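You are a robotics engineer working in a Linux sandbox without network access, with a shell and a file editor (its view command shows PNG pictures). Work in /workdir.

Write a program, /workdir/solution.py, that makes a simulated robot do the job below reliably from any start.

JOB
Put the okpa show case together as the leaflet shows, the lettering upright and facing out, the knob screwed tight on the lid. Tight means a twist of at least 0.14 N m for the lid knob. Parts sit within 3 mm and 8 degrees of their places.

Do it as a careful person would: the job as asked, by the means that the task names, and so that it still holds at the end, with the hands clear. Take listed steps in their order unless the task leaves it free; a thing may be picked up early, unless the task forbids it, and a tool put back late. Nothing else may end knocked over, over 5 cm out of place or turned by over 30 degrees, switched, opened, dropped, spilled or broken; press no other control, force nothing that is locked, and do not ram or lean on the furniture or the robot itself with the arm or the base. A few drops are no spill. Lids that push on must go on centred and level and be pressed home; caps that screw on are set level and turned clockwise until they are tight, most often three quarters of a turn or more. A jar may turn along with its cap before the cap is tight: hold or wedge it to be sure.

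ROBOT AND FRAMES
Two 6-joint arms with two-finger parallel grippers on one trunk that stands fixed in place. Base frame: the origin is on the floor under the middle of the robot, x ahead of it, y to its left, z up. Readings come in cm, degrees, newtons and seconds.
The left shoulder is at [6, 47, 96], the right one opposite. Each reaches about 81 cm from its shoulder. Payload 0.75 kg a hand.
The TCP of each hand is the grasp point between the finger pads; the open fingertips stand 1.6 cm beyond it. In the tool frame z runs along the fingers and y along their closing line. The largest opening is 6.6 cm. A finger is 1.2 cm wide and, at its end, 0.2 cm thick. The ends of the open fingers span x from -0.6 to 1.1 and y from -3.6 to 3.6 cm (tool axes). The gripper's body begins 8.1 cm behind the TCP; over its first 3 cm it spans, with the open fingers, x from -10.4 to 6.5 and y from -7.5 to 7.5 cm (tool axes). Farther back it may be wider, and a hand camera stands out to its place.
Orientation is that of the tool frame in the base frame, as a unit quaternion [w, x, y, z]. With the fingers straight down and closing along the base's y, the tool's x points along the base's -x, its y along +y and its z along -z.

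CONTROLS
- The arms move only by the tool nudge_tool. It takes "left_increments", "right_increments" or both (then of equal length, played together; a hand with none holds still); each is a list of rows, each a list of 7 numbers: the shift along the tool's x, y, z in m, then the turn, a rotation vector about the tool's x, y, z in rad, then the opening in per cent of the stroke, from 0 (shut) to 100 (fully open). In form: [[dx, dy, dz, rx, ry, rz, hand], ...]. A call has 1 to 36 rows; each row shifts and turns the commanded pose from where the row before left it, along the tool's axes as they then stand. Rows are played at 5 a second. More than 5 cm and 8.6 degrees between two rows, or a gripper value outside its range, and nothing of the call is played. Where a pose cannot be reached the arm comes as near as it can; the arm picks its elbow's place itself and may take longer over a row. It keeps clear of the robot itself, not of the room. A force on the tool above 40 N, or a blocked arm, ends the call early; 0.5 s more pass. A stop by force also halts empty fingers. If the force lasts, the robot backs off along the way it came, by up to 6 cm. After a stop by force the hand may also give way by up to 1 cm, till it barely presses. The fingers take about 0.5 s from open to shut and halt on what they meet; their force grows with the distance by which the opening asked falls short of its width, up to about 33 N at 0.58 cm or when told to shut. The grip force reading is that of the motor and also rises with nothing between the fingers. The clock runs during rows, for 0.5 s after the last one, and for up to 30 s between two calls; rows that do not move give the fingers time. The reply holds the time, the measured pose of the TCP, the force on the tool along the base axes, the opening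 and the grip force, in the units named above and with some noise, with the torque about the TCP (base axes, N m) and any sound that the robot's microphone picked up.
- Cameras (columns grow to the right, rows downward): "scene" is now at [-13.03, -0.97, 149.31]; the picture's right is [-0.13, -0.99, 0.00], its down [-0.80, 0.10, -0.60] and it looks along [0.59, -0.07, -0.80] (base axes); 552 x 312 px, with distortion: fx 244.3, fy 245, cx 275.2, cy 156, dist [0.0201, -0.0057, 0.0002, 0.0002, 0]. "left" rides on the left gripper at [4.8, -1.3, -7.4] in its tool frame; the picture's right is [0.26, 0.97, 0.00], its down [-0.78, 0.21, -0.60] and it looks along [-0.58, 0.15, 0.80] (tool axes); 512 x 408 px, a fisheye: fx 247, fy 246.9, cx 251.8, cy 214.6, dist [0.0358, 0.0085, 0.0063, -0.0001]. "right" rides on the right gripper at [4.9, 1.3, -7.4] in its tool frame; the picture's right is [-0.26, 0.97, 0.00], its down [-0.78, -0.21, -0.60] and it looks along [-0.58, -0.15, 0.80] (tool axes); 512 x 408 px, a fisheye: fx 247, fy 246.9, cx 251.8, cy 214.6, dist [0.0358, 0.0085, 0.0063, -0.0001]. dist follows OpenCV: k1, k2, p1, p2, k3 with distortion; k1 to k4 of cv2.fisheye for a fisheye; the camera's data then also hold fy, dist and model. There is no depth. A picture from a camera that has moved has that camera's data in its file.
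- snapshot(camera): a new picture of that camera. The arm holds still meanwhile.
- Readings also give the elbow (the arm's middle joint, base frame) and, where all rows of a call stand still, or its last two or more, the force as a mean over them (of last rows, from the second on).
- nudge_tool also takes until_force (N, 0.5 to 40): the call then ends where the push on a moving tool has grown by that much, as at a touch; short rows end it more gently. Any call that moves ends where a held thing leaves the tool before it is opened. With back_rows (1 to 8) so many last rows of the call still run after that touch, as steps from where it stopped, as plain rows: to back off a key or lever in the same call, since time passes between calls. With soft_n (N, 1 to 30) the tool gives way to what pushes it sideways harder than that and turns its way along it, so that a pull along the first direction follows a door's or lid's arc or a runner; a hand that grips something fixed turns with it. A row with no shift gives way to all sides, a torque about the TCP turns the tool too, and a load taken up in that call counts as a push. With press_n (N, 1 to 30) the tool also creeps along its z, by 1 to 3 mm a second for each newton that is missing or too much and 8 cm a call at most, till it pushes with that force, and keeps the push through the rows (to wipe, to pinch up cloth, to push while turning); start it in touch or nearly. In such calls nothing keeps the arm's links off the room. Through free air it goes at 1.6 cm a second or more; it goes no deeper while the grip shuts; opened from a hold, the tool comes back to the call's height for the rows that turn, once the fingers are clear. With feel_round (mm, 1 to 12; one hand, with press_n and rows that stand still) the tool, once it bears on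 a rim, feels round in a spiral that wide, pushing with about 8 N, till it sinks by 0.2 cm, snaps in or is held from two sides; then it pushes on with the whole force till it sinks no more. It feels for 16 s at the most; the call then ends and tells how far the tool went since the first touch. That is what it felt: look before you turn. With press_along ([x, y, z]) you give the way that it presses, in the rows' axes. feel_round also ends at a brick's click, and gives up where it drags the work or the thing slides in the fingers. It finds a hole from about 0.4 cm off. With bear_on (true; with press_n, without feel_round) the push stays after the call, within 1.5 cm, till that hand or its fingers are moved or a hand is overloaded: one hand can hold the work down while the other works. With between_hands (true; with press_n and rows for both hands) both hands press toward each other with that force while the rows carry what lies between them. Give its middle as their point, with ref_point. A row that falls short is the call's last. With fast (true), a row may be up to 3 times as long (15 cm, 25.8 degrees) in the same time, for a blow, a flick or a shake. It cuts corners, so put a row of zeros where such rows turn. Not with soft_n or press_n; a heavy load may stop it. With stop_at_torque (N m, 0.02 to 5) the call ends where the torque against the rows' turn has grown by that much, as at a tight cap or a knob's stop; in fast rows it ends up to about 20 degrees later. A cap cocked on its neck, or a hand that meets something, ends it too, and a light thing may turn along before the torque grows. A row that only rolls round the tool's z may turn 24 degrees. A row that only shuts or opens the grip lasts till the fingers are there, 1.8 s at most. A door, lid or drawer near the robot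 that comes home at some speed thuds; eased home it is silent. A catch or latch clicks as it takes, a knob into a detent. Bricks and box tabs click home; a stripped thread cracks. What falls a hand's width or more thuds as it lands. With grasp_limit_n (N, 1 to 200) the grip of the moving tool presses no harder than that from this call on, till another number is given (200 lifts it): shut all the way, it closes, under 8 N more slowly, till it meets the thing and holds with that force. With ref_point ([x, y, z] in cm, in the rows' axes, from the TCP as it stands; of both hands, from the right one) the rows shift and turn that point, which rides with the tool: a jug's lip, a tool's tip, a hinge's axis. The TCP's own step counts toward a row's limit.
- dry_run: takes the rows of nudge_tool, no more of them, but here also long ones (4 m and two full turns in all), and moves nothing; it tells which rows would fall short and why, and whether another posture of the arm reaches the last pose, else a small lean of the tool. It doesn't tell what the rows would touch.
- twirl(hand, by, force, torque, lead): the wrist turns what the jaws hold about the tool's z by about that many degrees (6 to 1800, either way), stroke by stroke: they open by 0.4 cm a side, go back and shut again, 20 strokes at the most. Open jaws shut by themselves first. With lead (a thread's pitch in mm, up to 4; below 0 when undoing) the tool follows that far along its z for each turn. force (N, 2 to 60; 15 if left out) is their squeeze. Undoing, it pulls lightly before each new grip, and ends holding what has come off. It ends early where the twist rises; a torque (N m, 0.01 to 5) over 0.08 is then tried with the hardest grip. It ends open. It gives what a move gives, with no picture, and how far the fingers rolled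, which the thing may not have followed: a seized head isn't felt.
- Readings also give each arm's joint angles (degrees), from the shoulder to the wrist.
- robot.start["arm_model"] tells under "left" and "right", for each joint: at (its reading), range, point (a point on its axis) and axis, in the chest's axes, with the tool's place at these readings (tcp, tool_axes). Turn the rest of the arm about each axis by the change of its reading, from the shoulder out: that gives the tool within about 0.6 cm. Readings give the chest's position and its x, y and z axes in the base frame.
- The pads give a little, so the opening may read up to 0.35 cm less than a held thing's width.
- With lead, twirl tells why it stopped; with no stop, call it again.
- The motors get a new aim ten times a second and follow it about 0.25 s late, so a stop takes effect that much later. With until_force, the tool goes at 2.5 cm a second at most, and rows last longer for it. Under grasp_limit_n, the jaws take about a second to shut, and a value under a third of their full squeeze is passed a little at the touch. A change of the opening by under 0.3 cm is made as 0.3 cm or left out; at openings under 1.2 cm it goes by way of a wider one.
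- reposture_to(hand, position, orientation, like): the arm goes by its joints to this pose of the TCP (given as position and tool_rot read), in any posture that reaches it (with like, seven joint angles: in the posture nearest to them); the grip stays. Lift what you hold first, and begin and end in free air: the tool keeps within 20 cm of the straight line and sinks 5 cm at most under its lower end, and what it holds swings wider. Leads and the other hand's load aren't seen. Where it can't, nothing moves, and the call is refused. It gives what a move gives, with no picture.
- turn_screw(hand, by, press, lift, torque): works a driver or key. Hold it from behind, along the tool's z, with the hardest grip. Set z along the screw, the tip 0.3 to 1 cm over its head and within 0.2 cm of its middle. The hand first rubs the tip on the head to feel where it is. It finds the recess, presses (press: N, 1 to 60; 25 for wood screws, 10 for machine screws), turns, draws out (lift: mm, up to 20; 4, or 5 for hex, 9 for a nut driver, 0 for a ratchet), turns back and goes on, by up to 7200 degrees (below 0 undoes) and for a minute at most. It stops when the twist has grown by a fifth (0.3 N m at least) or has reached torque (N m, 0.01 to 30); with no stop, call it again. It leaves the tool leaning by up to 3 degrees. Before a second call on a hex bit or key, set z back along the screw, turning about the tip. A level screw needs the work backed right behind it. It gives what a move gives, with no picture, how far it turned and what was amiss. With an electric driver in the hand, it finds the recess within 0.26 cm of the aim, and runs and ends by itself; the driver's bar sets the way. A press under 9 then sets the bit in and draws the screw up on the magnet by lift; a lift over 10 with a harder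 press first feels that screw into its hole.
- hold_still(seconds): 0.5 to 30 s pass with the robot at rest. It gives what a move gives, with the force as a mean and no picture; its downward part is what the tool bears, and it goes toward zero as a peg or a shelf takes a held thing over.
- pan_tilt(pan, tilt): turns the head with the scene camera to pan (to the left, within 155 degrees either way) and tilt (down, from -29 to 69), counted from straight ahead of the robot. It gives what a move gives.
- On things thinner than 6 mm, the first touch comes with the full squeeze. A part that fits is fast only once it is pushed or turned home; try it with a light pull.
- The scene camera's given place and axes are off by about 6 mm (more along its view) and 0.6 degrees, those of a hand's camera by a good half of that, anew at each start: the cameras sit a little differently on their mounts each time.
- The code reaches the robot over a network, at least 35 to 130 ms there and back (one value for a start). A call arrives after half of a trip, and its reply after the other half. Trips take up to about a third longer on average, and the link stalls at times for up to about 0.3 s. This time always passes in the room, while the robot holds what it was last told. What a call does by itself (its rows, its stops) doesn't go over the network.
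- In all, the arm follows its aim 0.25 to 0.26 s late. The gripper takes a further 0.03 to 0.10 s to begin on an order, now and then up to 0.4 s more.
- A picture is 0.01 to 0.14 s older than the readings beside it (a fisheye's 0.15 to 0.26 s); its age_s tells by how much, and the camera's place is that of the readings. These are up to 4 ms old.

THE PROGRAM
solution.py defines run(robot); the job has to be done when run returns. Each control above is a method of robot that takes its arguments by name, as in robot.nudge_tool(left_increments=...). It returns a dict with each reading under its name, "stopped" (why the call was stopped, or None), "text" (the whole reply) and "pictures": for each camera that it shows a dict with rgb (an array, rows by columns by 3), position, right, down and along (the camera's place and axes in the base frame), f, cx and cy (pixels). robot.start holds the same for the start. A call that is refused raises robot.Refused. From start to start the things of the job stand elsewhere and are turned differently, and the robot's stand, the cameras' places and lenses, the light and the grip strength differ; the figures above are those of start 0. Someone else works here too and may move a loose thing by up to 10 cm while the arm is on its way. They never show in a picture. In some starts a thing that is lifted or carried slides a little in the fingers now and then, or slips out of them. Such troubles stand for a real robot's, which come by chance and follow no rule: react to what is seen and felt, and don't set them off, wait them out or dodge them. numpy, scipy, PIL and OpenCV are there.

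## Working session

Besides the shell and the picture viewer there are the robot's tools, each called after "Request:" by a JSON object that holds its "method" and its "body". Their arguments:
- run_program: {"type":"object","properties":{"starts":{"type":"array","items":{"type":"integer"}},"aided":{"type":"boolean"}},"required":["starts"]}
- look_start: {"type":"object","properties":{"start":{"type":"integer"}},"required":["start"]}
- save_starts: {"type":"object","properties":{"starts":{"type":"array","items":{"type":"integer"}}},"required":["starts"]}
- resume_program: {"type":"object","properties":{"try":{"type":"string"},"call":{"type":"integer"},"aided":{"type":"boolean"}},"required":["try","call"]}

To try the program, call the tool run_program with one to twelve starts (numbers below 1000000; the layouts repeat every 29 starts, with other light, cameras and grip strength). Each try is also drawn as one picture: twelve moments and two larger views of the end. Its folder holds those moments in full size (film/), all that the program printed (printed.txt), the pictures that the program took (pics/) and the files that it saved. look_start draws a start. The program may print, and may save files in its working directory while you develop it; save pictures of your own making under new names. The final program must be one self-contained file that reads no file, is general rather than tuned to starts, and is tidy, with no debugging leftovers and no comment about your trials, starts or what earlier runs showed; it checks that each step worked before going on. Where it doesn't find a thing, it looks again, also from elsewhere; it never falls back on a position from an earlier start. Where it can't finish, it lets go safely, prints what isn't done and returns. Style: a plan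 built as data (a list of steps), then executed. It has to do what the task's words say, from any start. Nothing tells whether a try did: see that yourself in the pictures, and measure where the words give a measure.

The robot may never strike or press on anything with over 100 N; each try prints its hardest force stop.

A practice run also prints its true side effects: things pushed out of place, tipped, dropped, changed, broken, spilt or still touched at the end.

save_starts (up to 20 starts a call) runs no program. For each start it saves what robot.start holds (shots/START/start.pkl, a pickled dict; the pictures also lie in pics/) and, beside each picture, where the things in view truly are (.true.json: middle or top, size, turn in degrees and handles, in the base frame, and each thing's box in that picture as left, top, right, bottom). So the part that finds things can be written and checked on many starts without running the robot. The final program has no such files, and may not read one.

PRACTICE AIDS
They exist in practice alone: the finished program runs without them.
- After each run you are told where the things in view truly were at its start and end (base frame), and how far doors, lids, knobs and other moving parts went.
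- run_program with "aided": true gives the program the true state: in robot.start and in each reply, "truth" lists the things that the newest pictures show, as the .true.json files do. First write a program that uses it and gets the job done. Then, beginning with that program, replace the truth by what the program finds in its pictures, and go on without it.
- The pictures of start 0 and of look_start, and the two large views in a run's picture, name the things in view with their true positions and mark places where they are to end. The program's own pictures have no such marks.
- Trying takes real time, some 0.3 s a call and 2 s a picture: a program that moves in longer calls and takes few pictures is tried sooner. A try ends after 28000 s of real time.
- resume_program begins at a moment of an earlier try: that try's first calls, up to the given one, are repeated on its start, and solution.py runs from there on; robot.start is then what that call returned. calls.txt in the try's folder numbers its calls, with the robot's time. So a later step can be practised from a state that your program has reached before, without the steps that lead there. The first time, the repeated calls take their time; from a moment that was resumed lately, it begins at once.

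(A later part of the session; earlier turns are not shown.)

```bash
cd /workdir; cat src/c1_geometry.py src/c2_shapes.py
```

```text
"""Builds the okpa show case: plinth, posts, panes, top frame, lid and knob.

Lengths are in cm and angles in degrees.  A pose is a 4 x 4 matrix; a small change of a pose is a
6-vector (shift, rotation vector in radians) along its own axes.
"""
import contextlib
import itertools
from collections import Counter
from dataclasses import astuple, dataclass, field, replace
from functools import cached_property

import cv2
import numpy as np
from scipy.ndimage import gaussian_filter1d, maximum_filter1d
from scipy.optimize import linprog
from scipy.sparse.csgraph import dijkstra
from scipy.spatial import ConvexHull
from scipy.spatial.transform import Rotation

X, Y, Z = np.eye(3)


class Trouble(Exception):
    """A step did not work out."""


class NoWay(Trouble):
    """An arm has no clear way to its goal."""


# ---------------------------------------------------------------------------------------- geometry

def pose(rotation=np.eye(3), position=(0, 0, 0)):
    out = np.eye(4)
    out[:3, :3], out[:3, 3] = rotation, position
    return out


def shift(x=0.0, y=0.0, z=0.0):
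    return pose(position=(x, y, z))


def turn(axis, degrees):
    """Rotation about the axis 'x', 'y' or 'z'; an array of angles gives an array of poses."""
    angle = np.radians(degrees)
    i, j = {'x': (1, 2), 'y': (2, 0), 'z': (0, 1)}[axis]
    out = np.tile(np.eye(4), np.shape(angle) + (1, 1))
    out[..., i, i] = out[..., j, j] = np.cos(angle)
    out[..., j, i], out[..., i, j] = np.sin(angle), -np.sin(angle)
    return out


def inv(m):
    return pose(m[:3, :3].T, -m[:3, :3].T @ m[:3, 3])


def apply(m, points):
    return np.asarray(points, float) @ np.swapaxes(m[..., :3, :3], -1, -2) + (m[:3, 3] if m.ndim == 2 else m[:, None, :3, 3])


def exp(change):
    return pose(Rotation.from_rotvec(change[3:]).as_matrix(), change[:3])


def log(m):
    return np.r_[m[:3, 3], Rotation.from_matrix(m[:3, :3]).as_rotvec()]


def adjoint(m):
    r = m[:3, :3]
    return np.block([[r, np.cross(m[:3, 3], r.T).T], [np.zeros((3, 3)), r]])


def unit(v):
    return v / (np.linalg.norm(v, axis=-1, keepdims=True) + 1e-12)


def dot(a, b):
    return (a * b).sum(-1)


def ramp(values, low, high):
    return np.clip((values - low) / (high - low), 0, 1)


def grid(*axes):
    return np.stack(np.meshgrid(*axes, indexing='ij'), -1).reshape(-1, len(axes))


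def spread(*values):
    """Covariance from the standard deviations of three shifts (cm) and three turns (degrees)."""
    return np.diag(np.r_[values[:3], np.radians(values[3:])] ** 2)


def seen_from(frame, covariance):
    """A covariance along the axes of this frame, restated along those of the frame in which it is given."""
    return adjoint(frame) @ covariance @ adjoint(frame).T


def apart(a, b):
    """Distance and angle between two poses."""
    change = log(inv(a) @ b)
    return np.linalg.norm(change[:3]), np.degrees(np.linalg.norm(change[3:]))


def between(a, b, step=1.0, angle=3.0):
    """Poses on the straight way from a (left out) to b."""
    distance, degrees = apart(a, b)
    count = int(max(1, np.ceil(distance / step), np.ceil(degrees / angle)))
    return [a @ exp(log(inv(a) @ b) * (i + 1) / count) for i in range(count)]


def heading(m):
    return np.degrees(np.arctan2(m[1, 0], m[0, 0]))


def wrap(degrees, period=360.0):
    return (degrees + period / 2) % period - period / 2


def flat(x, y, z, yaw):
    return shift(x, y, z) @ turn('z', yaw)


def pointing(azimuth, tilt, roll=0.0):
    """Tool orientation: fingers down, then tilted toward the azimuth, the camera on the low side."""
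    return turn('z', azimuth) @ turn('y', 180 - tilt) @ turn('z', roll)


# -------------------------------------------------------------------------------------- kinematics

UPPER_ARM, FOREARM, WRIST_TO_TCP = np.array([6.0, 0.0, 30.0]), 30.0, 20.0
REACH = 58.7


def shoulder(side):
    return np.array([6.0, 47.0 * side, 96.0])


def links(q, side):
    """Frames after each joint, then the tool's; q may be an array of postures."""
    q = np.moveaxis(np.asarray(q, float), -1, 0)
    steps = [shift(*shoulder(side)) @ turn('z', -side * q[0]), turn('y', q[1]),
             shift(*UPPER_ARM) @ turn('y', q[2] - 90), shift(FOREARM) @ turn('x', -side * q[3]),
             turn('y', q[4]), turn('x', -side * q[5]), shift(WRIST_TO_TCP) @ turn('y', 90)]
    return list(itertools.accumulate(steps, np.matmul))


def forward(q, side):
    return links(q, side)[-1]


def screws(q, side):
    """Twist of the tool in the base frame for each radian of each joint."""
    axes = (-side * Z, Y, Y, -side * X, Y, -side * X)
    return np.array([adjoint(link)[:, 3:] @ axis for link, axis in zip(links(q, side), axes)]).T


def stretch(tool, side):
    """Distance from the shoulder to the wrist."""
    return np.linalg.norm(tool[:3, 3] - WRIST_TO_TCP * tool[:3, 2] - shoulder(side))


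def inverse(tool, side):
    """Joint angles for a tool pose, elbow up and wrist bent the usual way."""
    wrist = tool[:3, 3] - WRIST_TO_TCP * tool[:3, 2] - shoulder(side)
    upper, span = np.linalg.norm(UPPER_ARM), np.linalg.norm(wrist)
    crank = np.degrees(np.arctan2(UPPER_ARM[0], UPPER_ARM[2]))

    def corner(a, b, opposite):
        return np.degrees(np.arccos(np.clip((a * a + b * b - opposite ** 2) / (2 * a * b), -1, 1)))

    waist = np.degrees(np.arctan2(wrist[1], wrist[0]))
    lift = np.degrees(np.arccos(wrist[2] / span)) - corner(upper, span, FOREARM) - crank
    elbow = 180 - corner(upper, FOREARM, span) + crank
    r = inv(turn('z', waist) @ turn('y', lift + elbow - 90)) @ tool @ turn('y', -90)
    first, bend, last = np.degrees([np.arctan2(r[1, 0], -r[2, 0]), np.arccos(np.clip(r[0, 0], -1, 1)),
                                    np.arctan2(r[0, 1], r[0, 2])])
    return np.array([-side * waist, lift, elbow, -side * first, bend, -side * last])


# ------------------------------------------------------------------------------------------ shapes

@dataclass
class Edge:
    """An edge between two faces, and how its inner side looks as an outline and with both faces in view."""
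    start: np.ndarray
    end: np.ndarray
    normal: np.ndarray
    other: np.ndarray
    outline: str
    crease: str = 'crease'

    def moved(self, by):
        return Edge(*apply(by, [self.start, self.end]), *[by[:3, :3] @ n for n in (self.normal, self.other)], self.outline, self.crease)


@dataclass
class Shape:
    """Edges for the cameras, boxes (low and high corner) for collisions, and boxes that block the view.

    The shape counts as seen where this share of the points on its edges is found, and at least so many.
    """
    edges: list
    boxes: list
    screens: list | None = None
    share: float = 0.45
    least: int = 20

    def __post_init__(self):
        self.screens = self.boxes if self.screens is None else self.screens

    @cached_property
    def columns(self):
        return [np.array(column) for column in zip(*map(astuple, self.edges))]

    def points(self, spacing=1.5):
        return np.vstack([box_points(low, high, spacing) for low, high in self.boxes])


def box_points(low, high, spacing):
    points = grid(*[np.linspace(a, b, int(np.ceil((b - a) / spacing)) + 1) for a, b in zip(low, high)])
    return points[(np.isclose(points, low) | np.isclose(points, high)).any(1)]


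def oblong(half_x, half_y, x=0.0, y=0.0):
    return [(x + half_x, y + half_y), (x - half_x, y + half_y), (x - half_x, y - half_y), (x + half_x, y - half_y)]


def block(half_x, half_y, bottom, top, x=0.0, y=0.0):
    return np.array([x - half_x, y - half_y, bottom]), np.array([x + half_x, y + half_y, top])


def prism(outline, bottom, top, cue, which='top bottom sides'):
    """Edges of an upright prism; a clockwise outline gives those of a hole."""
    outline = np.array(outline, float)
    normals = [unit(np.array([dy, -dx, 0])) for dx, dy in np.roll(outline, -1, 0) - outline]
    edges = []
    for i, (a, b) in enumerate(zip(outline, np.roll(outline, -1, 0))):
        if 'top' in which:
            edges.append(Edge(np.r_[a, top], np.r_[b, top], Z, normals[i], cue))
        if 'bottom' in which:
            edges.append(Edge(np.r_[a, bottom], np.r_[b, bottom], -Z, normals[i], cue))
        if 'sides' in which and np.cross(normals[i - 1], normals[i])[2] > 0:
            edges.append(Edge(np.r_[a, bottom], np.r_[a, top], normals[i - 1], normals[i], cue))
    return edges


def mark(outline, height, cue):
    return [Edge(e.start, e.end, Z, Z, cue, cue) for e in prism(outline, height, height, cue, 'top')]


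def lathe(profile, cue, count=12):
    """Edges of a turned body, from its radius at each height; only its outline is looked for."""
    rings = np.array([np.c_[circle(radius, count), np.full(count, height)] for radius, height in profile])
    faces = unit(np.cross(np.roll(rings[:-1], -1, 1) - rings[:-1], rings[1:] - rings[:-1]))
    faces = np.concatenate([np.tile(-Z, (1, count, 1)), faces, np.tile(Z, (1, count, 1))])
    return ([Edge(ring[i - 1], ring[i], faces[k, i - 1], faces[k + 1, i - 1], cue, '') for k, ring in enumerate(rings) for i in range(count)]
            + [Edge(rings[k, i], rings[k + 1, i], faces[k + 1, i - 1], faces[k + 1, i], cue, '')
               for k in range(len(rings) - 1) for i in range(count)])


def circle(radius, count):
    angles = 2 * np.pi * np.arange(count) / count
    return np.c_[np.cos(angles), np.sin(angles)] * radius


CORNERS = ((1, 1), (-1, 1), (-1, -1), (1, -1))
CASE_HALF, SOCKET_AT = (13.0, 9.5), np.array([11.5, 8.0])
PLINTH_TOP, SOCKET_DEPTH, SOCKET_HALF = 2.6, 2.0, 1.05
POST_HALF, POST_LENGTH, GROOVE_HALF, GROOVE_DEPTH, BEVEL = 1.0, 15.5, 0.2, 0.5, (0.15, 0.3)
POST_FLIP = shift(z=POST_LENGTH) @ turn('z', 90) @ turn('x', 180)
PANE_HEIGHT, PANE_HALF, LONG_PANE, SHORT_PANE = 12.6, 0.15, 10.9, 7.4
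FRAME_HEIGHT, FRAME_INNER, FRAME_SOCKET = 1.8, (10.0, 6.5), 0.8
LID_HALF, LID_PLATE, LID_PLUG, BOSS_RADIUS, BOSS_TOP, STUD_TOP = (11.18, 7.68), (0.7, 1.3), (9.9, 6.4), 1.3, 2.7, 3.8
KNOB_RADIUS, KNOB_HEIGHT, STUD_RADIUS, THREAD_START = 1.65, 2.4, 0.29, 3.1
BOARD_HALF, BOARD_TOP, RACK_TOP = (16.0, 14.0), 0.9, 2.7
POST_RACK = block(2.3, 11.5, BOARD_TOP, RACK_TOP, 12.55, 1.5)
POST_STANDS = [flat(12.55, y, BOARD_TOP, yaw) for y, yaw in ((-7.5, 0), (-1.5, 180), (4.5, -90), (10.5, 90))]
SLOTS, SLOT_HALF, COMB_AT, COMB_HALF, COMB_TOP = (3.62, 7.32, 11.02, 14.72), 0.22, 5.0, 0.78, 3.14
PANE_STANDS = [flat(x, 0, BOARD_TOP, -90) for x in SLOTS]
LEAFLET, LEAFLET_LEAN = (42.0, 31.0), 38.0


def plinth_shape():
    edges = prism(oblong(*CASE_HALF), 0, PLINTH_TOP, 'blue') + mark(oblong(10, 6.5), PLINTH_TOP + 0.08, '-blue')
    for corner in CORNERS:
        edges += mark(oblong(SOCKET_HALF, SOCKET_HALF, *SOCKET_AT * corner), PLINTH_TOP, '-light')
    return Shape(edges, [block(*CASE_HALF, 0, PLINTH_TOP)])


def post_shape():
    """The grooves face +x and +y; the ends are bevelled and the grooves flare there."""
    (inset, rise), a, g, d = BEVEL, POST_HALF, GROOVE_HALF, POST_HALF - GROOVE_DEPTH

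    def outline(a, g):
        return [(-a, -a), (a, -a), (a, -g), (d, -g), (d, g), (a, g), (a, a), (g, a), (g, d), (-g, d), (-g, a), (-a, a)]

    edges = prism(outline(a, g), rise, POST_LENGTH - rise, 'any', 'sides')
    for end, up, which in ((0, -1, 'bottom'), (POST_LENGTH, 1, 'top')):
        level = end - up * rise
        for outer, inner in zip(prism(outline(a, g), level, level, 'any', which), prism(outline(a - inset, g + inset), end, end, 'any', which)):
            if outer.start @ outer.other > d + 0.1:
                bevel = unit(outer.other * rise + inner.normal * inset)
                edges += [Edge(inner.start, inner.end, inner.normal, bevel, 'any'), Edge(outer.start, outer.end, outer.other, bevel, 'any')]
    cores = [((-a, -a), (d, d)), ((d, -a), (a, -g)), ((-a, d), (-g, a)), ((g, g), (a, a))]
    return Shape(edges, [block(a, a, 0, POST_LENGTH)], [(np.r_[low, rise], np.r_[high, POST_LENGTH - rise]) for low, high in cores])


def pane_shape(half_length):
    edges = [replace(edge, crease='') for edge in prism(oblong(half_length, PANE_HALF), 0, PANE_HEIGHT, 'glass')]
    return Shape(edges, [block(half_length, PANE_HALF, 0, PANE_HEIGHT)], [], 0.25, 10)


def frame_shape():
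    (a, b), (c, d) = CASE_HALF, FRAME_INNER
    edges = prism(oblong(a, b), 0, FRAME_HEIGHT, 'blue') + prism(oblong(c, d)[::-1], 0, FRAME_HEIGHT, 'blue')
    return Shape(edges, [block((a - c) / 2, b, 0, FRAME_HEIGHT, x=s * (a + c) / 2) for s in (1, -1)]
                 + [block(a, (b - d) / 2, 0, FRAME_HEIGHT, y=s * (b + d) / 2) for s in (1, -1)])


def lid_shape():
    edges = prism(oblong(*LID_HALF), *LID_PLATE, 'light') + lathe([(BOSS_RADIUS, LID_PLATE[1]), (BOSS_RADIUS, BOSS_TOP)], 'any')
    return Shape(edges + lathe([(STUD_RADIUS, BOSS_TOP), (STUD_RADIUS, STUD_TOP)], 'any', 6),
                 [block(*LID_HALF, *LID_PLATE), block(*LID_PLUG, 0, LID_PLATE[0]), block(0.85, 0.85, LID_PLATE[1], BOSS_TOP)])


def knob_shape():
    profile = [(KNOB_RADIUS - 0.02, 0), (KNOB_RADIUS, KNOB_HEIGHT - 0.24), (KNOB_RADIUS - 0.2, KNOB_HEIGHT)]
    return Shape(lathe(profile, 'red'), [block(1.3, 1.3, 0, KNOB_HEIGHT)], [block(1, 1, 0, KNOB_HEIGHT)], least=10)


def post_board_shape():
    return Shape(prism(oblong(*BOARD_HALF), 0, BOARD_TOP, 'wood'), [block(*BOARD_HALF, 0, BOARD_TOP), POST_RACK])


def pane_board_shape():
    """The panes stand in the slots of two combs."""
    plate, edges = block(*BOARD_HALF, 0, BOARD_TOP), prism(oblong(*BOARD_HALF), 0, BOARD_TOP, 'wood')
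    teeth = [((b - a) / 2 - SLOT_HALF, (a + b) / 2, y) for a, b in zip(SLOTS, SLOTS[1:]) for y in (COMB_AT, -COMB_AT)]
    for half, x, y in teeth:
        edges += prism(oblong(half, COMB_HALF, x, y), BOARD_TOP, COMB_TOP, 'any', 'top sides')
    return Shape(edges, [plate] + [block(np.ptp(SLOTS) / 2 + 1.6, COMB_HALF, BOARD_TOP, COMB_TOP, np.mean(SLOTS), y) for y in (COMB_AT, -COMB_AT)],
                 [plate] + [block(half, COMB_HALF, BOARD_TOP, COMB_TOP, x, y) for half, x, y in teeth])


def leaflet_shape():
    """It leans back from its foot; the boxes are steps behind its face."""
    run, rise = LEAFLET[1] / 12 * np.array([np.sin(np.radians(LEAFLET_LEAN)), np.cos(np.radians(LEAFLET_LEAN))])
    return Shape([], [block(run, LEAFLET[0] / 2, 0, (i + 1) * rise, (i + 1.5) * run) for i in range(12)], [])


def finger_corners(opening, side):
    """Corners of the hull of one finger, in the tool frame."""
    sections = [(1.56, (-0.13, 0.83), (0.0, 0.23)), (-4.5, (-2.3, 2.7), (0.4, 2.9)), (-8.1, (-2.6, 2.7), (0.4, 3.6))]
    return np.array([(x, side * (y + opening / 2), z) for z, xs, ys in sections for x in xs for y in ys])


PAD = np.array([[0.35, 0, -0.5], [0.35, 0, 0.4], [0.35, 0, 1.3]])
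CAMERA_BOX = block(2.0, 2.6, -11.0, -6.6, x=4.8)
BODY_BOXES = [block(2.8, 7.5, -11.0, -8.1), block(3.9, 2.6, -15.2, -9.8, x=-6.7), block(4.0, 4.0, -22.0, -11.0)]
GRIPPER_BOXES = [CAMERA_BOX, *BODY_BOXES]
```

```bash
cd /workdir; cat src/c4_world.py src/c5_arm.py
```

```text
# ----------------------------------------------------------------------------- estimate of the room

class Thing:
    """A frame that rides on its parent, with six entries in the world's covariance."""
    stray = spread(0.3, 0.3, 0, 0, 0, 1)

    def __init__(self, world, name, parent, local, covariance, shape=None):
        self.world, self.name, self.parent, self.local, self.shape = world, name, parent, local, shape
        self.at, self.lost = world.enrol(self, covariance), False

    @property
    def present(self):
        return not self.lost and (self.parent is None or self.parent.present)

    @property
    def pose(self):
        return self.local if self.parent is None else self.parent.pose @ self.local

    def jacobian(self):
        out = np.zeros((6, len(self.world.covariance))) if self.parent is None else self.parent.jacobian()
        out[:, self.at] += adjoint(self.pose)
        return out

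    def correct(self, change):
        self.local = self.local @ exp(change)

    @property
    def screens(self):
        return self.shape.screens if self.shape else []

    def solids(self):
        return [box_planes(*box) @ inv(self.pose) for box in self.screens] if self.present else []

    def guesses(self, share):
        """Other places on its parent to try when only this share of its edges is found where it should be."""
        return []


class Hand:
    """The true tool frame: the read joint angles plus lasting offsets and backlash."""
    OFFSET, PLAY, PLAY_TRAVEL = 2.0, np.array([0.17, 0.08, 0.08, 0.15, 0.12, 0.2]), np.array([0.5, 10, 10, 1, 3, 0.5])
    stray = np.diag(np.radians(np.r_[np.zeros(6), 2.5 * PLAY]) ** 2)
    present = True

    def __init__(self, world, name, readings):
        self.world, self.name, self.side, self.shape = world, name, 1 if name == 'left' else -1, None
        self.base = Thing(world, name + ' base', None, shift(*shoulder(self.side)), spread(0.15, 0.15, 0.15, 0.15, 0.15, 0.15))
        self.at, self.joints = world.enrol(self, np.zeros((12, 12))), None
        self.forget()
        self.take(readings)

    def forget(self):
        self.errors = np.zeros(12)
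        self.world.reset(self, np.diag(np.radians(np.r_[[self.OFFSET] * 6, self.PLAY]) ** 2))

    def take(self, readings):
        w, *xyz = readings[self.name + '_tool_rot']
        self.read = pose(Rotation.from_quat([*xyz, w]).as_matrix(), readings[self.name + '_position'])
        self.opening, self.force = readings[self.name + '_opening'], np.array(readings[self.name + '_contact_force'])
        joints = np.delete(np.array(readings[self.name + '_joint angles'], float), 2)
        if self.joints is not None:
            self.slacken(np.maximum(np.abs(joints - self.joints) - 0.11, 0))
        self.joints = joints

    def slacken(self, travel):
        """Joints that have moved forget their backlash, and their offsets drift a little."""
        keep, covariance = np.r_[np.ones(6), np.exp(-travel / self.PLAY_TRAVEL)], self.world.covariance
        self.errors *= keep
        covariance[self.at] *= keep[:, None]
        covariance[:, self.at] *= keep
        covariance[self.at, self.at] += np.diag(np.radians(1) ** 2 * np.r_[0.015 ** 2 * travel, self.PLAY ** 2 * (1 - keep[6:] ** 2)])

    @property
    def offsets(self):
        return self.errors[:6] + self.errors[6:]

    @property
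    def mount(self):
        return self.base.pose @ shift(*-shoulder(self.side))

    def frames(self, postures):
        """True poses of the links at these joint readings."""
        mount = self.mount
        return [mount @ link for link in links(postures + self.offsets, self.side)]

    @property
    def pose(self):
        return self.frames(self.joints)[-1] @ inv(forward(self.joints, self.side)) @ self.read

    def posture(self, tool):
        """Joint readings at which the tool truly has this pose."""
        return inverse(inv(self.mount) @ tool, self.side) - self.offsets

    def jacobian(self):
        out = self.base.jacobian()
        out[:, self.at] = np.tile(screws(self.joints + self.offsets, self.side), 2)
        return out

    def correct(self, change):
        self.errors = self.errors + np.degrees(change)

    def solids(self):
        back, forearm = inv(self.pose), inv(self.frames(self.joints)[2])
        hulls = [ConvexHull(finger_corners(self.opening, side)).equations - [0, 0, 0, 0.1] for side in (1, -1)]
        hulls += [box_planes(*box) for box in BODY_BOXES]
        return [planes @ back for planes in hulls] + [box_planes(*block(17, 3.5, -3.5, 3.5, x=15)) @ forearm]


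CONVINCING = 0.88


class World:
    """One Kalman filter over the arms' errors, the cameras' mounts and the poses of all things."""

    def __init__(self):
        self.members, self.covariance = [], np.zeros((0, 0))

    def enrol(self, member, covariance):
        at = slice(len(self.covariance), len(self.covariance) + len(covariance))
        self.covariance = np.pad(self.covariance, (0, len(covariance)))
        self.covariance[at, at] = covariance
        self.members.append(member)
        return at

    def relation(self, frame, base):
        """Pose of a frame in another, and how it changes with the state."""
        return inv(base.pose) @ frame.pose, adjoint(inv(frame.pose)) @ (frame.jacobian() - base.jacobian())

    def doubt(self, frame, base, slack=0.0):
        jacobian = self.relation(frame, base)[1]
        return jacobian @ (self.covariance + slack) @ jacobian.T + spread(*[0.003] * 6)

    def slack(self, *members):
        """A covariance for what these members may have strayed unnoticed."""
        out = np.zeros_like(self.covariance)
        for member in filter(None, members):
            out[member.at, member.at] = member.stray
        return out

    def fuse(self, frame, base, measured, information, slope=np.zeros(6)):
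        """Takes in a measured pose of a frame in another."""
        total = np.zeros(len(self.covariance))
        for _ in range(3):
            now, jacobian = self.relation(frame, base)
            gain = self.covariance @ jacobian.T @ np.linalg.inv(np.eye(6) + information @ jacobian @ self.covariance @ jacobian.T)
            change = gain @ (slope + information @ (jacobian @ total - log(inv(measured) @ now))) - total
            for member in self.members:
                member.correct(change[member.at])
            total += change
        self.covariance -= gain @ information @ jacobian @ self.covariance
        self.covariance = (self.covariance + self.covariance.T) / 2

    def attach(self, thing, parent, axes=np.eye(4)):
        """From now on the thing rides on this parent, where it is; its own axes may be laid anew."""
        local, jacobian = self.relation(thing, parent)
        mapping = np.eye(len(self.covariance))
        mapping[thing.at] = adjoint(inv(axes)) @ jacobian
        self.covariance = mapping @ self.covariance @ mapping.T
        thing.parent, thing.local = parent, local @ axes

    def reset(self, member, covariance):
        self.covariance[member.at] = self.covariance[:, member.at] = 0
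        self.covariance[member.at, member.at] = covariance

    def put(self, thing, parent, local, covariance):
        """Forgets where the thing was and starts from this guess."""
        self.reset(thing, covariance)
        thing.parent, thing.local, thing.lost = parent, local, False

    def loosen(self, thing, covariance):
        self.covariance[thing.at, thing.at] += covariance

    def solids(self, frame=np.eye(4), without=None):
        """All that blocks the view, in a frame with this pose."""
        return [planes @ frame for member in self.members if member is not without for planes in member.solids()]

    def measure(self, picture, camera, thing, local, slack=0.0):
        """Matches the thing's edges in a picture, supposing it to be near this place on its parent."""
        at = thing.parent.pose @ local
        solids = self.solids(at, thing) + [box_planes(*box) for box in thing.shape.screens]
        return match(picture, thing.shape, inv(at) @ camera.pose, self.doubt(camera, thing, slack), solids)

    def observe(self, picture, camera, thing):
        """Refines the estimate with the thing's edges; where they fit badly, it looks wider and at other places."""
        best = self.measure(picture, camera, thing, thing.local)
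        if best is not None:
            slack, bar, jump = self.slack(thing, camera.parent), best.evidence, None
            for local, penalty in [(thing.local, 3)] * int(best.share < CONVINCING) + [(guess, 6) for guess in thing.guesses(best.share)]:
                other = self.measure(picture, camera, thing, local, slack)
                if other is not None and other.good and other.share > thing.shape.share + 0.15 and other.evidence - penalty > bar:
                    best, bar, jump = other, other.evidence - penalty, local
            if jump is not None:
                self.jumped(camera, thing, jump, best)  # DEV
                thing.local, self.covariance = jump, self.covariance + slack
        if best is not None and best.good:
            self.fuse(camera, thing, best.camera, best.information, best.slope)
        self.seen(picture, camera, thing, best)  # DEV
        return best is not None and best.good

    def in_view(self, picture, camera, thing):
        """How many points on the thing's edges this picture should show."""
        probe = probes(thing.shape, inv(thing.pose) @ camera.pose, picture, self.solids(thing.pose))
        return 0 if probe is None else len(probe.point)
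# ------------------------------------------------------------------------------------------ motion

STROKE = 6.61


class Arm(Hand):
    """Commands one arm.  The rows are relative, so the arm keeps its own account of the commanded pose."""
    WEIGHTS = ((1, (3, 0, 18), 7.8), (2, (15, 0, 0), 5.9), (6, (0, 0, -14), 9.8))
    SOFTNESS = np.array([0, 0.165, 0.15, 1.0, 0.7, 0])
    FRICTION, LOAD_FRICTION = np.array([0.25, 0.22, 0.47, 0.12, 0.14, 0.3]), np.array([0, 0.07, 0, 0, 0, 0])

    def __init__(self, world, name, start):
        super().__init__(world, name, start)
        self.mounting = inv(self.read) @ Picture(start['pictures'][name]).given
        self.camera = Thing(world, name + ' camera', self, self.mounting, spread(0.25, 0.25, 0.35, 0.25, 0.25, 0.25))
        self.bias, self.grip, self.held = np.zeros(6), 100.0, None
        self.anchor()

    def gravity(self, posture):
        """Torque of the arm's weight on each joint, in N m."""
        frames, twists = links(posture, self.side), screws(posture, self.side)
        return sum(weight / 100 * (twists[2] + np.cross(twists[3:].T, apply(frames[link], point))[:, 2]) * (np.arange(6) <= link)
                   for link, point, weight in self.WEIGHTS)

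    def anchor(self):
        self.aim = forward(self.joints + self.bias + self.SOFTNESS * self.gravity(self.joints), self.side)

    def rows(self, aims):
        changes = [log(inv(before) @ aim) for before, aim in zip([self.aim] + aims, aims)]
        return [[*map(float, change[:3] / 100), *map(float, change[3:]), float(self.grip)] for change in changes]

    def aims(self, postures):
        """Commanded poses that make up for sag and friction along these postures."""
        out, last, drag = [], inverse(self.read, self.side), np.zeros(6)
        for posture in postures:
            torque = self.gravity(posture)
            friction = self.FRICTION + self.LOAD_FRICTION * np.abs(torque)
            drag, last = np.clip(drag + 8 * (posture - last), -friction, friction), posture
            out.append(forward(posture + self.bias + self.SOFTNESS * torque + drag, self.side))
        return out

    def learn(self, postures):
        """After a move through free air, takes a share of what each joint fell short by for a lasting bias."""
        short = np.clip(wrap(postures[-1] - inverse(self.read, self.side)), -3, 3)
        self.bias = np.clip(self.bias + np.interp(np.ptp(postures, axis=0).max(), (0, 10), (0.3, 0.5)) * short, -4, 4)

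    def line(self, goal, step=1.0, angle=3.0):
        """Postures on the straight way to a true tool pose."""
        return [self.posture(tool) for tool in between(self.pose, goal, step, angle)]


class Robot:
    """The two arms and three cameras, and the world as they know it."""

    def __init__(self, link):
        self.link, self.world = link, World()
        self.arms = [Arm(self.world, name, link.start) for name in ('left', 'right')]
        self.left, self.right = self.arms
        self.scene_camera = Thing(self.world, 'scene camera', None, np.eye(4), np.zeros((6, 6)))

    def take(self, reply):
        for arm in self.arms:
            arm.take(reply)
        return reply

    def play(self, aims):
        """Plays commanded poses, given by arm; returns why the motion ended early, if it did."""
        count = max(map(len, aims.values())) + 1
        aims = {arm: list(poses) + [poses[-1]] * (count - len(poses)) for arm, poses in aims.items()}
        for first in range(0, count, 36):
            batch = {arm: poses[first:first + 36] for arm, poses in aims.items()}
            reply = self.take(self.link.nudge_tool(**{arm.name + '_increments': arm.rows(poses) for arm, poses in batch.items()}))
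            for arm, poses in batch.items():
                arm.aim = poses[-1]
            reason = reply['stopped'] or ('out of reach' if 'out of reach' in reply['text'] else None)
            if reason:
                for arm in aims:
                    arm.anchor()
                return reason
        return None

    def follow(self, paths):
        """Moves arms through free air along postures."""
        reason = self.play({arm: arm.aims(postures) for arm, postures in paths.items()})
        if reason:
            raise Trouble(f'the arm stopped on its way: {reason}')
        for arm, postures in paths.items():
            arm.learn(postures)

    def glide(self, arm, goal, step=1.0):
        self.follow({arm: arm.line(goal, step, 3 * step)})

    def settle(self, arm, goal):
        """Glides to a true tool pose, and again while the arm comes to rest beside it."""
        for _ in range(4):
            distance, angle = apart(arm.pose, goal)
            if distance < 0.2 and angle < 1.2:
                break
            self.glide(arm, goal, 0.8)
            if apart(arm.pose, goal)[0] > 1.2:
                raise Trouble(f'the {arm.name} hand meets something on its way')

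    def press(self, arm, goal, step=0.4):
        """A straight move that may meet something."""
        self.play({arm: arm.aims(arm.line(goal, step, 2))})

    def set_grip(self, arm, width):
        arm.grip = float(np.clip(100 * width / STROKE, 0, 100))
        self.play({arm: [arm.aim]})

    def snapshot(self, arm=None):
        """A new picture of an arm's camera, or of the scene camera, and that camera."""
        name = 'scene' if arm is None else arm.name
        return Picture(self.link.snapshot(camera=name)['pictures'][name]), self.scene_camera if arm is None else arm.camera

    def turn_head(self, pan, tilt):
        self.take(self.link.pan_tilt(pan=pan, tilt=tilt))
        self.take(self.link.hold_still(seconds=1))
        self.world.put(self.scene_camera, None, self.snapshot()[0].given, spread(0.6, 0.6, 0.9, 0.6, 0.6, 0.6))


def paced(waypoints, side, step=3.5, angle=7.0):
    """Postures along straight joint moves, one a row, with a gentle start and end."""
    fine = np.vstack([np.linspace(a, b, 60) for a, b in zip(waypoints, waypoints[1:])])
    tools = forward(fine, side)
    moves = np.linalg.norm(np.diff(tools[:, :3, 3], axis=0), axis=1)
    turns = np.degrees((Rotation.from_matrix(tools[:-1, :3, :3]).inv() * Rotation.from_matrix(tools[1:, :3, :3])).magnitude())
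    time = np.r_[0, np.cumsum(np.max([moves / step, turns / angle, np.abs(np.diff(fine, axis=0)).max(1) / 9], 0) + 1e-9)]
    count = int(time[-1]) + 3
    speed = np.minimum(1, np.minimum(np.arange(1, count + 1), np.arange(count, 0, -1)) / 3)
    return [np.array([np.interp(t, time, joint) for joint in fine.T]) for t in np.cumsum(speed) / speed.sum() * time[-1]]
```

```bash
cd /workdir; cat src/c8_job.py
```

```text
# ------------------------------------------------------------------------------------- the workshop

RESTING, ASKEW = spread(0.7, 0.7, 0.02, 0.05, 0.05, 3), spread(0, 0, 0.2, 1, 1, 0)
IN_STAND, FALLEN, PROPPED = spread(0.1, 0.1, 0.1, 1, 1, 2), spread(0.2, 0.2, 0.3, 1, 1, 3), spread(0.3, 0.3, 0.15, 4, 4, 1)


class Part(Thing):
    """A part of the case.  Until it has a seat, it keeps where it was taken from and how far it has to rise to come free."""

    def __init__(self, world, name, parent, local, covariance, kind):
        super().__init__(world, name, parent, local, covariance, kind.shape)
        self.kind, self.seat, self.origin, self.rise = kind, None, (parent, local), kind.stand_depth
        self.alternatives, self.gripped, self.floor, self.tried = [], None, 0.0, Counter()
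        self.fallen, self.votes = False, np.zeros(2)

    @property
    def held(self):
        return isinstance(self.parent, Arm)

    @property
    def stray(self):
        """A part may have slid between the pads; a standing pane can only have moved along its slots."""
        if self.held:
            return seen_from(inv(self.local), spread(0.3, 0.01, 0.4, self.kind.give, 3, 0.3))
        if self.fallen:
            return FALLEN
        if self.alternatives and not self.tried:
            return PROPPED
        return Thing.stray if self.shape.screens else spread(0.3, 0.02, 0, 0, 0, 0.1)

    @property
    def screens(self):
        """In their rack the panes mirror each other too much to be seen through."""
        return self.shape.screens or self.shape.boxes * (self.parent is self.origin[0])

    def guesses(self, share):
        """A held part may have turned between the pads, or slid down as far as the floor of its seat."""
        out = list(self.alternatives)
        if self.held and share < CONVINCING:
            down, body = unit(-self.parent.pose[2, :3] * [1, 0, 1]), Space(boxes_of(self, np.eye(4)))
            starts = [shift(*slide * down) @ self.gripped for slide in np.arange(0, 5, 1.2)]
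            starts += [self.local] * int(min(apart(start, self.local)[1] for start in starts) > 6)
            out += [turn('y', angle) @ start for start in starts for angle in (0, 9, -9, 18, -18)
                    if body.distance(apply(inv(start), PAD[None])).min() < 0.1 and (self.parent.pose @ start)[2, 3] > self.floor - 0.6]
        return out

    def orient(self, picture, camera):
        """Rolls the axes of a fallen post to where its grooves have been seen."""
        self.votes = self.votes + grooves(picture, inv(self.pose) @ camera.pose, self.world.solids(self.pose, self))
        print('  grooves', self.votes)  # DEV
        while self.votes.min() < 0:
            self.world.attach(self, self.parent, turn('z', 90))
            self.votes, self.gripped = self.votes[::-1] * [1, -1], self.local

    def flip(self):
        """A post is the same with its ends swapped."""
        self.world.attach(self, self.parent, POST_FLIP)
        self.votes, self.gripped = self.votes[::-1], self.local


@dataclass
class Transfer:
    """How a part gets into a seat of this depth: directly, or by way of a pose at which it changes hands."""
    part: Part
    base: Thing
    seat: np.ndarray
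    depth: float
    pick: Hold
    place: Hold
    cost: float
    relay: np.ndarray | None = None

    def tool(self, height):
        """The tool pose that puts the part, as it sits in the hand, this high over its seat."""
        return shift(z=height) @ self.base.pose @ self.seat @ inv(self.part.local)

    def errors(self):
        """Where each foot of the part is, counted from its place in the seat."""
        feet = np.c_[self.part.kind.feet, np.zeros(len(self.part.kind.feet))]
        return apply(inv(self.base.pose @ self.seat) @ self.part.pose, feet) - feet

    def beside(self, aside=(0, 0)):
        return np.abs(self.errors()[:, :2] - aside).max()

    def height(self):
        return self.errors()[:, 2].max()

    def clearance(self):
        return self.errors()[:, 2].min()

    def astray(self):
        return max(self.beside(), self.height())


class Workshop(Robot):
    """The robot with what it knows of the table, and its ways of moving about there."""

    def __init__(self, link):
        super().__init__(link)
        world = self.world
        self.table = Thing(world, 'table', None, shift(z=74), spread(0.001, 0.001, 0.4, 0.05, 0.05, 0.001), Shape([], [TABLE], []))
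        self.plinth = Thing(world, 'plinth', self.table, np.eye(4), RESTING, plinth_shape())
        self.leaflet = Thing(world, 'leaflet', self.table, np.eye(4), RESTING, leaflet_shape())
        self.boards = [Thing(world, name, self.table, np.eye(4), RESTING, shape)
                       for name, shape in (('post board', post_board_shape()), ('pane board', pane_board_shape()))]
        post, short, long = post_kind(), pane_kind(SHORT_PANE), pane_kind(LONG_PANE)
        self.posts = [Part(world, 'post', self.boards[0], stand, spread(0.05, 0.05, 0.02, 0.3, 0.3, 1), post) for stand in POST_STANDS]
        self.lettered, *self.short_panes, self.plain = self.panes = [
            Part(world, name, self.boards[1], stand, spread(0.15, 0.05, 0.02, 0.5, 0.05, 0.3), kind) for name, kind, stand
            in zip(('lettered pane', 'short pane', 'short pane', 'plain pane'), (long, short, short, long), PANE_STANDS)]
        self.frame, self.lid, self.knob = [Part(world, name, self.table, np.eye(4), RESTING, kind) for name, kind
                                           in (('top frame', frame_kind()), ('lid', lid_kind()), ('knob', knob_kind()))]
        self.parts, self.suspects = self.posts + self.panes + [self.frame, self.lid, self.knob], []
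        self.front = self.facing = None

    def other(self, arm):
        return self.left if arm is self.right else self.right

    def space(self, without=(), arm=None):
        """Everything that stands or may stand about, the strips beside the boards, and the given arm with what it holds."""
        things = [self.table, self.plinth, self.leaflet, *self.boards, *[part for part in self.parts if not part.held]]
        boxes = [box for thing in things if thing.present and thing not in without for box in boxes_of(thing)]
        boxes += [(board.pose, block(22, 22, 0, height, 21, (gap + 22) * side))
                  for board, side in zip(self.boards, (1, -1)) if board.present for gap, height in ((17, 5), (22, 13))]
        if arm is not None:
            boxes += arm_boxes(arm) + (boxes_of(arm.held) if arm.held and arm.held not in without else [])
        return Space(boxes + self.suspects + [(np.eye(4), PLATFORM)])

    def home(self, arm):
        return shift(30, 40 * arm.side, 106) @ pointing(-25 * arm.side, 10)

    def load(self, arm):
        """Points on the held part in the tool's frame, and below them the room that it needs if it slides."""
        if arm.held is None:
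            return None
        points = apply(arm.held.local, arm.held.shape.points(2.0))
        return np.vstack([points, points - 1.5 * arm.pose[2, :3]])

    def drive(self, arm, goal, margins=(2.5, 1.0)):
        opening, space = arm.opening if arm.held else max(arm.opening, arm.grip * STROKE / 100), self.space(arm=self.other(arm))
        waypoints = next(filter(None, (route(arm, goal, space, opening, self.load(arm), margin) for margin in margins)), None)
        if waypoints is None:
            raise NoWay(f'no clear way for the {arm.name} arm')
        self.follow({arm: [q for leg in zip(waypoints, waypoints[1:]) for q in paced(leg, arm.side, 2.5 if arm.held else 3.5)]})

    def park(self, arm):
        if apart(arm.pose, self.home(arm))[0] > 3:
            self.drive(arm, self.home(arm))

    def travel(self, arm, goal):
        """Goes to a true tool pose by a clear way; the other arm steps aside if it has to."""
        other = self.other(arm)
        if other.held is None and Space(arm_boxes(other)).room(arm, [arm.posture(goal)], STROKE, self.load(arm))[0] < 3:
            self.park(other)
        try:
            self.drive(arm, goal, (2.5,))
        except NoWay:
            if other.held is None:
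                self.park(other)
            self.drive(arm, goal)

    def holds(self, kind, grasps, rest, rise, space, drops=(0.0,), leans=(0.0,)):
        """All holds with these grasps on a part at a resting pose, by arm and number of the grasp."""
        found = {}
        for arm, (i, (grasp, _)), lean in itertools.product(self.arms, enumerate(grasps), leans):
            if not (lean and (arm, i) in found and found[arm, i].cost < 1.5):
                way = hold(arm, kind, grasp, rest, rise, space, drops, lean)
                if way is not None and ((arm, i) not in found or way.cost < found[arm, i].cost):
                    found[arm, i] = way
        return found

    def transfer(self, part, base, seats, depth):
        """The best way to bring a part, from where it rests or from the hand, to one of these seats; with no base, into the other hand."""
        kind, space, grasps = part.kind, self.space([part]), part.kind.grasps
        if part.held:
            grasps = grasps + [(inv(part.local), 0.0)]
            picks = {(part.parent, len(grasps) - 1): Hold(part.parent, inv(part.local), 0.0, PARTING)}
        else:
            picks = self.holds(kind, grasps, part.pose, part.rise + 1, space, leans=kind.leans)
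        costs = [cost + part.tried[grasp.tobytes()] for grasp, cost in grasps]
        places = [(seat, key, place) for seat in seats
                  for key, place in self.holds(kind, grasps, base.pose @ seat, depth + HOVER, space, kind.drops).items()]
        best = min((Transfer(part, base, seat, depth, picks[key], place, costs[key[1]] + picks[key].cost + place.cost)
                    for seat, key, place in places if key in picks), key=lambda option: option.cost, default=None)
        if base is None:
            places = [(None, (arm, k), Hold(arm, grasp, 0.0, PARTING)) for arm in self.arms for k, (grasp, _) in enumerate(grasps)]
        relays = [(RELAY_COST + 0.6 * costs[i] + pick.cost + costs[k] + place.cost, k, seat, pick, place)
                  for (arm, i), pick in picks.items() for seat, (taker, k), place in places if arm is not taker and k < len(kind.grasps)]
        tries = 0
        for cost, k, seat, pick, place in sorted(relays, key=lambda relay: relay[0]):
            if tries > 60 or (best is not None and best.cost < cost):
                break
            if sharing(kind, pick.grasp)[k]:
                tries, at = tries + 1, meeting(kind, pick, place, space, part.fallen)
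                if at is not None:
                    return Transfer(part, base, seat, depth, pick, place, cost, at)
        return best

    def goal_for_plinth(self):
        """Each part goes in best by the arm that fetches it; the panes' rack leaves only some of their grasps free."""
        def job(part, seat, side, relay, direct=None, turns=(0,)):
            seat, steep = shift(z=part.kind.seat_depth + HOVER) @ seat, [way for way in part.kind.grasps if way[0][2, 2] < -0.6]
            return [(side, steep if direct is None else direct, seat @ turn('z', angle), 0) for angle in turns] + [(-side, steep, seat, relay)]

        def free(pane):
            picks = self.holds(pane.kind, pane.kind.grasps, pane.pose, pane.rise + 1, self.space([pane]))
            return [pane.kind.grasps[i] for arm, i in picks if arm is self.right]

        lid_seat, knob, short = FRAME_SEAT @ LID_SEAT, self.knob, self.short_panes[0]
        jobs = [job(post, seat, 1, RELAY_COST) for post, seat in zip(self.posts, POST_SEATS)]
        jobs += [job(short, seat, -1, 2 * RELAY_COST, free(short), (0, 180)) for seat in SHORT_SEATS]
        jobs += [job(self.plain, seat, -1, RELAY_COST) for seat in LONG_SEATS]
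        jobs += [job(self.frame, FRAME_SEAT, 1, np.inf), job(self.lid, lid_seat, -1, np.inf),
                 job(knob, lid_seat @ KNOB_SEAT, 1, np.inf)]
        from_above = upright(knob.kind.grasps)[:1]
        jobs += 3 * [[(side, from_above, shift(z=2) @ lid_seat @ KNOB_SEAT, extra) for side, extra in ((1, 0), (-1, 0.7))]]
        return work_place(self.plinth, self.boards, self.front, self.facing, jobs)


# ------------------------------------------------------------------------------------------ looking

class Observer(Workshop):
    """Finds the things and keeps track of them."""

    def __init__(self, link):
        super().__init__(link)
        self.patterns = {self.boards[0]: BOARD_PATTERN, self.boards[1]: PANE_BOARD_PATTERN, self.plinth: PLINTH_PATTERN,
                         self.frame: FRAME_PATTERN, self.leaflet: LEAFLET_PATTERN, self.lid: LID_PATTERN, self.knob: KNOB_PATTERN}
        self.lookalikes = {self.frame: [self.plinth], self.leaflet: [self.plinth], self.lid: [self.plinth, self.leaflet],
                           self.knob: [self.leaflet, self.lettered]}
        self.wanted, self.earlier = set(self.patterns), None
        for thing in self.wanted:
            thing.lost = True

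    def regard(self, arm, *focus):
        return self.recognise(*self.snapshot(arm), *focus)

    def recognise(self, picture, camera, *focus):
        """Matches a picture first to the large things and then to those in focus; returns what was seen."""
        large = [thing for thing in (self.plinth, *self.boards, self.frame, self.lid) if thing.present and thing not in focus]
        large.sort(key=lambda thing: -self.world.in_view(picture, camera, thing))
        seen = [thing for thing in large + list(focus) if self.world.observe(picture, camera, thing)]
        for post in self.posts:
            if post.fallen and post in seen:
                post.orient(picture, camera)
        return seen

    def watch(self, arm, points, face, anew, busy=()):
        """Brings an arm's camera to where it sees these points, square to a face if there is one, clear of the other arm's coming tool poses."""
        worker, points, here = self.other(arm), np.array(points), arm.camera.pose[:3, 3]
        boxes = [box for tool in busy for box in arm_boxes(worker, worker.posture(tool))]
        spaces, target = (self.space(arm=worker), Space(boxes)), points.mean(0)
        solids = self.world.solids(without=arm)
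        fingers = [ConvexHull(finger_corners(STROKE, side)).equations for side in (1, -1)]
        toward = heading(pose(np.c_[target - shoulder(arm.side), Y, Z]))
        options = []
        for tool in [arm.pose] + [shift(*target) @ pointing(toward + swing, tilt) @ shift(2, 0, -distance)
                                  for swing in range(-80, 81, 20) for tilt in (15, 30, 45, 60, 72) for distance in (13, 18, 24, 31)]:
            cost = strain(arm, arm.posture(tool))[0] if stretch(tool, arm.side) < REACH else np.inf
            if np.isfinite(cost):
                eye, local = (tool @ arm.camera.local)[:3, 3], apply(inv(tool), points)
                ahead = unit(apply(inv(arm.camera.local), local))[:, 2] > np.cos(np.radians(44))
                seen = ahead & ~hidden(points, eye, solids) & ~hidden(local, arm.camera.local[:3, 3], fingers)
                aslant = 3 * max(0.0, 0.8 - abs(unit(eye - target) @ face))
                moving = 2 * (np.linalg.norm(eye - here) < 9) if anew else 0.15 * bool(options)
                options.append((aslant + 0.3 * cost + np.linalg.norm(eye - target) / 20 + 3 * (1 - seen.mean()) + moving, tool))
        arm.grip = 100.0
        for _, tool in sorted(options, key=lambda option: option[0]):
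            if min(space.room(arm, [arm.posture(tool)], STROKE)[0] for space in spaces) > 3:
                if apart(tool, arm.pose)[0] > 0.5 or arm.opening < STROKE - 0.5:
                    self.travel(arm, tool)
                return

    def behold(self, arm, part, anew=False):
        """Takes a free arm's camera to a part and looks at it."""
        points = apply(part.pose, 1.02 * part.shape.points(8) + 0.1 * Z)
        self.watch(arm, points, part.pose[:3, :3] @ part.kind.face, anew)
        return part in self.regard(arm, part)

    def nearest_arm(self, thing):
        return self.left if thing.pose[1, 3] > 0 else self.right

    def examine(self, part):
        """Looks closely, from two sides, at a part whose place is only roughly known."""
        arm = self.nearest_arm(part)
        seen = [self.behold(arm, part, anew) for anew in (False, True)]
        part.alternatives = []
        if not any(seen):
            part.lost = True
            self.miss(part)

    def miss(self, thing):
        """The thing has to be searched for."""
        self.wanted.add(thing)
        self.world.loosen(thing, spread(0.7, 0.7, 0, 0, 0, 3))
        raise Trouble(f'the {thing.name} is not where it was')

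    def lose(self, part):
        """Notes a part as dropped; the frame, the lid and the knob are first looked for straight below."""
        self.world.attach(part, self.table)
        part.rise = part.kind.stand_depth
        if part in self.patterns:
            below = self.supports(part).rest(flat(*part.local[:2, 3], 0, heading(part.local)), self.patterns[part].sole)
            self.world.put(part, self.table, below, RESTING + 2 * ASKEW)
            part.alternatives = [below @ flat(x, y, 0, 0) for x, y in circle(1.5, 6)]
        else:
            part.lost = True
            self.wanted.add(part)

    def on_table(self, boxes):
        return [(inv(self.table.pose) @ at, box) for at, box in boxes]

    def supports(self, thing):
        """What the thing may lie on: a large part on the boards or on top of the case, a small one on anything flat."""
        if thing is self.knob or thing in self.posts:
            boxes = [box for other in (*self.boards, self.plinth, self.frame, self.lid) if other.present for box in boxes_of(other)]
        else:
            boxes = [boxes_of(board)[0] for board in self.boards if board.present and thing in self.parts]
        if thing in self.parts and all(post.seat is not None for post in self.posts):
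            boxes.append((self.plinth.pose @ FRAME_SEAT, block(*CASE_HALF, 0, FRAME_SOCKET if thing is self.frame else FRAME_HEIGHT)))
        return Heights(self.on_table(boxes))

    def locate(self, thing, survey, camera):
        """Searches a picture for a thing by its pattern."""
        pattern, heights, (xs, ys) = self.patterns[thing], self.supports(thing), TABLE_AREA
        if thing in self.boards:
            ys = ys[ys > 0] if thing is self.boards[0] else ys[ys < 0]
        ignore = [box for other in self.lookalikes.get(thing, []) if other.present for box in boxes_of(other)]
        found = survey.search(pattern, xs, ys, heights, self.on_table(ignore))
        print('  locate', thing.name, [(P6(place), '%.2f' % score) for place, score in found])  # DEV
        if not found:
            return
        place = found[0][0]
        if abs(wrap(heading(place) - heading(thing.pose))) > 90:
            place = place @ turn('z', 180)
        local = heights.rest(place, pattern.sole)
        self.world.put(thing, self.table, local, RESTING + ASKEW * (local[2, 2] < 0.9999) + spread(5, 5, 0, 0, 0, 0))
        self.world.fuse(thing, camera, inv(camera.pose) @ thing.pose, np.diag([1.5, 1.5, 0, 0, 0, 0]))
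        self.wanted.discard(thing)
        if thing is self.knob:
            thing.alternatives = [survey.along_sight(place, height) for height in (0, BOARD_TOP, RACK_TOP)]
            thing.alternatives += [survey.along_sight(place, 0.6) @ turn('z', way) @ turn('y', 22) for way in range(0, 360, 60)]

    def traces(self, post, survey):
        """Near where a post was dropped, its stand and each change in the picture give poses that it may have, with their spreads."""
        survey.compare(self.earlier)
        heights, (x, y, _) = self.supports(post), apply(post.pose, POST_LENGTH / 2 * Z)
        xs, ys = np.arange(max(x - 20, self.front - 2), x + 20), np.arange(y - 20, y + 20)
        stand = inv(self.table.pose) @ post.origin[0].pose @ post.origin[1]
        ignore = boxes_of(post, stand) + self.on_table(arm_boxes(self.left) + arm_boxes(self.right))
        if np.hypot(*stand[:2, 3] - (x, y)) < 5:
            yield [(stand @ turn('z', roll), spread(0.1, 0.1, 0.1, 3, 3, 2)) for roll in range(0, 360, 90)]
        for _ in range(3):
            lying = survey.search(LYING_PATTERN, xs, ys, heights, ignore, 7)
            print('  trace', *['%s %.2f' % (P6(place)[[0, 1, 2, 5]], score) for place, score in lying])  # DEV
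            if not lying:
                return
            rests = [heights.rest(place @ shift(0, aside), LYING_PATTERN.sole) for place, _ in lying for aside in (0, 1, -1, 2, -2)]
            starts = [(rest @ side, seen_from(inv(side), spread(1, 0.5, 0.12, 4, 1, 4)))
                      for rest in rests for side in POST_LYING @ turn('z', np.arange(0, 360, 90))]
            for foot, _ in survey.search(STANDING_PATTERN, xs, ys, heights, ignore):
                starts += [(survey.along_sight(foot, height) @ turn('z', roll), spread(0.7, 0.7, 0.2, 1, 1, 10))
                           for height in (0, 0.75, PLINTH_TOP) for roll in range(0, 360, 20)]
            yield starts
            ignore += boxes_of(post, rests[0] @ POST_LYING)

    def identify(self, post, starts):
        """Looks from three sides whether the post is near one of these poses on the table."""
        places, views = [self.table.pose @ at for at, _ in starts], []
        ends = np.vstack([apply(place, [2 * Z, POST_LENGTH * Z]) for place in places[::8]])
        arm = self.left if ends[:, 1].mean() > 0 else self.right
        self.suspects = [(place, block(1.5, 1.5, 0, POST_LENGTH)) for place in places[::9] if place[2, 2] > 0.9]
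        for face in ((-1, 0, 0), (-0.7, 0.7, 0), (-0.7, -0.7, 0)):
            self.watch(arm, ends, 0.85 * places[0][:3, :3] @ face, bool(views))
            picture, camera = self.snapshot(arm)
            self.recognise(picture, camera)
            views.append((picture, inv(self.table.pose) @ camera.pose, self.world.solids(self.table.pose)))
        evidence, at, votes = max((pin_down(post.shape, views, *start) for start in starts), key=lambda fit: fit[0])
        print('  pinned %.1f' % evidence, apply(at, [0, 0, 7.75]), at[:3, 2], votes, [(t['centre'], t['yaw'], t['tilt']) for t in tr(self.link, post)])  # DEV
        if evidence > 28:
            self.world.put(post, self.table, at, FALLEN)
            post.fallen, post.votes, self.suspects = True, votes, []
        return evidence > 28

    def retrace(self, part, survey):
        """Finds a post or pane that has been dropped.  A pane is too clear to be found elsewhere than in its slots."""
        self.lose(part)
        if part in self.panes:
            self.world.put(part, *part.origin, IN_STAND)
        elif not any(self.identify(part, starts) for starts in list(self.traces(part, survey))):
            raise Trouble('the post that was dropped is not to be found')
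        self.wanted.discard(part)

    def search(self, arm):
        picture, camera = self.snapshot(arm)
        survey = Survey(picture, inv(self.table.pose) @ camera.pose, self.front)
        self.front = survey.front
        for thing in [thing for thing in self.patterns if thing in self.wanted]:
            self.locate(thing, survey, camera)
        self.recognise(picture, camera)
        return survey

    def survey(self):
        """With the arms out of the way and the hands open, searches for what is wanted."""
        for arm in self.arms:
            arm.grip = 0.0 if arm.held else 100.0
            self.park(arm)
        survey = self.search(None)
        for part in self.wanted.intersection(self.posts + self.panes):
            self.retrace(part, survey)
        if not any(post.fallen for post in self.posts):
            self.earlier = survey.picture

    def lookouts(self):
        return [(arm, shift(x, y * arm.side, 100) @ pointing(-35 * arm.side, tilt))
                for x, y, tilt in ((38, 22, 15), (48, 38, 10), (52, 12, 20)) for arm in self.arms]

    def require(self, *things):
        """Makes sure that these things are found, with the hands' cameras if the scene camera does not show them."""
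        for arm, tool in self.lookouts():
            if not all(thing.present for thing in things) and arm.held is None:
                self.travel(arm, tool)
                self.regard(arm)
                self.search(arm)
        for thing in things:
            if not thing.present:
                raise Trouble(f'the {thing.name} is nowhere to be seen')

    def scout(self):
        """Finds the things, and learns from them how far the hands truly are from their readings."""
        for arm in self.arms:
            above = shift(z=max(0.0, 106 - arm.pose[2, 3])) @ arm.pose
            self.follow({arm: paced([arm.joints, arm.posture(above), arm.posture(self.home(arm))], arm.side)})
        self.turn_head(0, 50)
        self.front = None
        self.survey()
        for arm, tool in self.lookouts()[:2]:
            self.regard(arm)
            self.travel(arm, tool)
            if len(self.regard(arm)) < 2:
                self.wanted.update(self.patterns)
                arm.forget()
                raise Trouble(f'the {arm.name} hand does not see the table as expected')
        self.require(self.plinth, self.leaflet, *self.boards)
        self.front = Survey(self.earlier, inv(self.table.pose) @ self.scene_camera.pose).front
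        self.facing = heading(self.plinth.pose)
```

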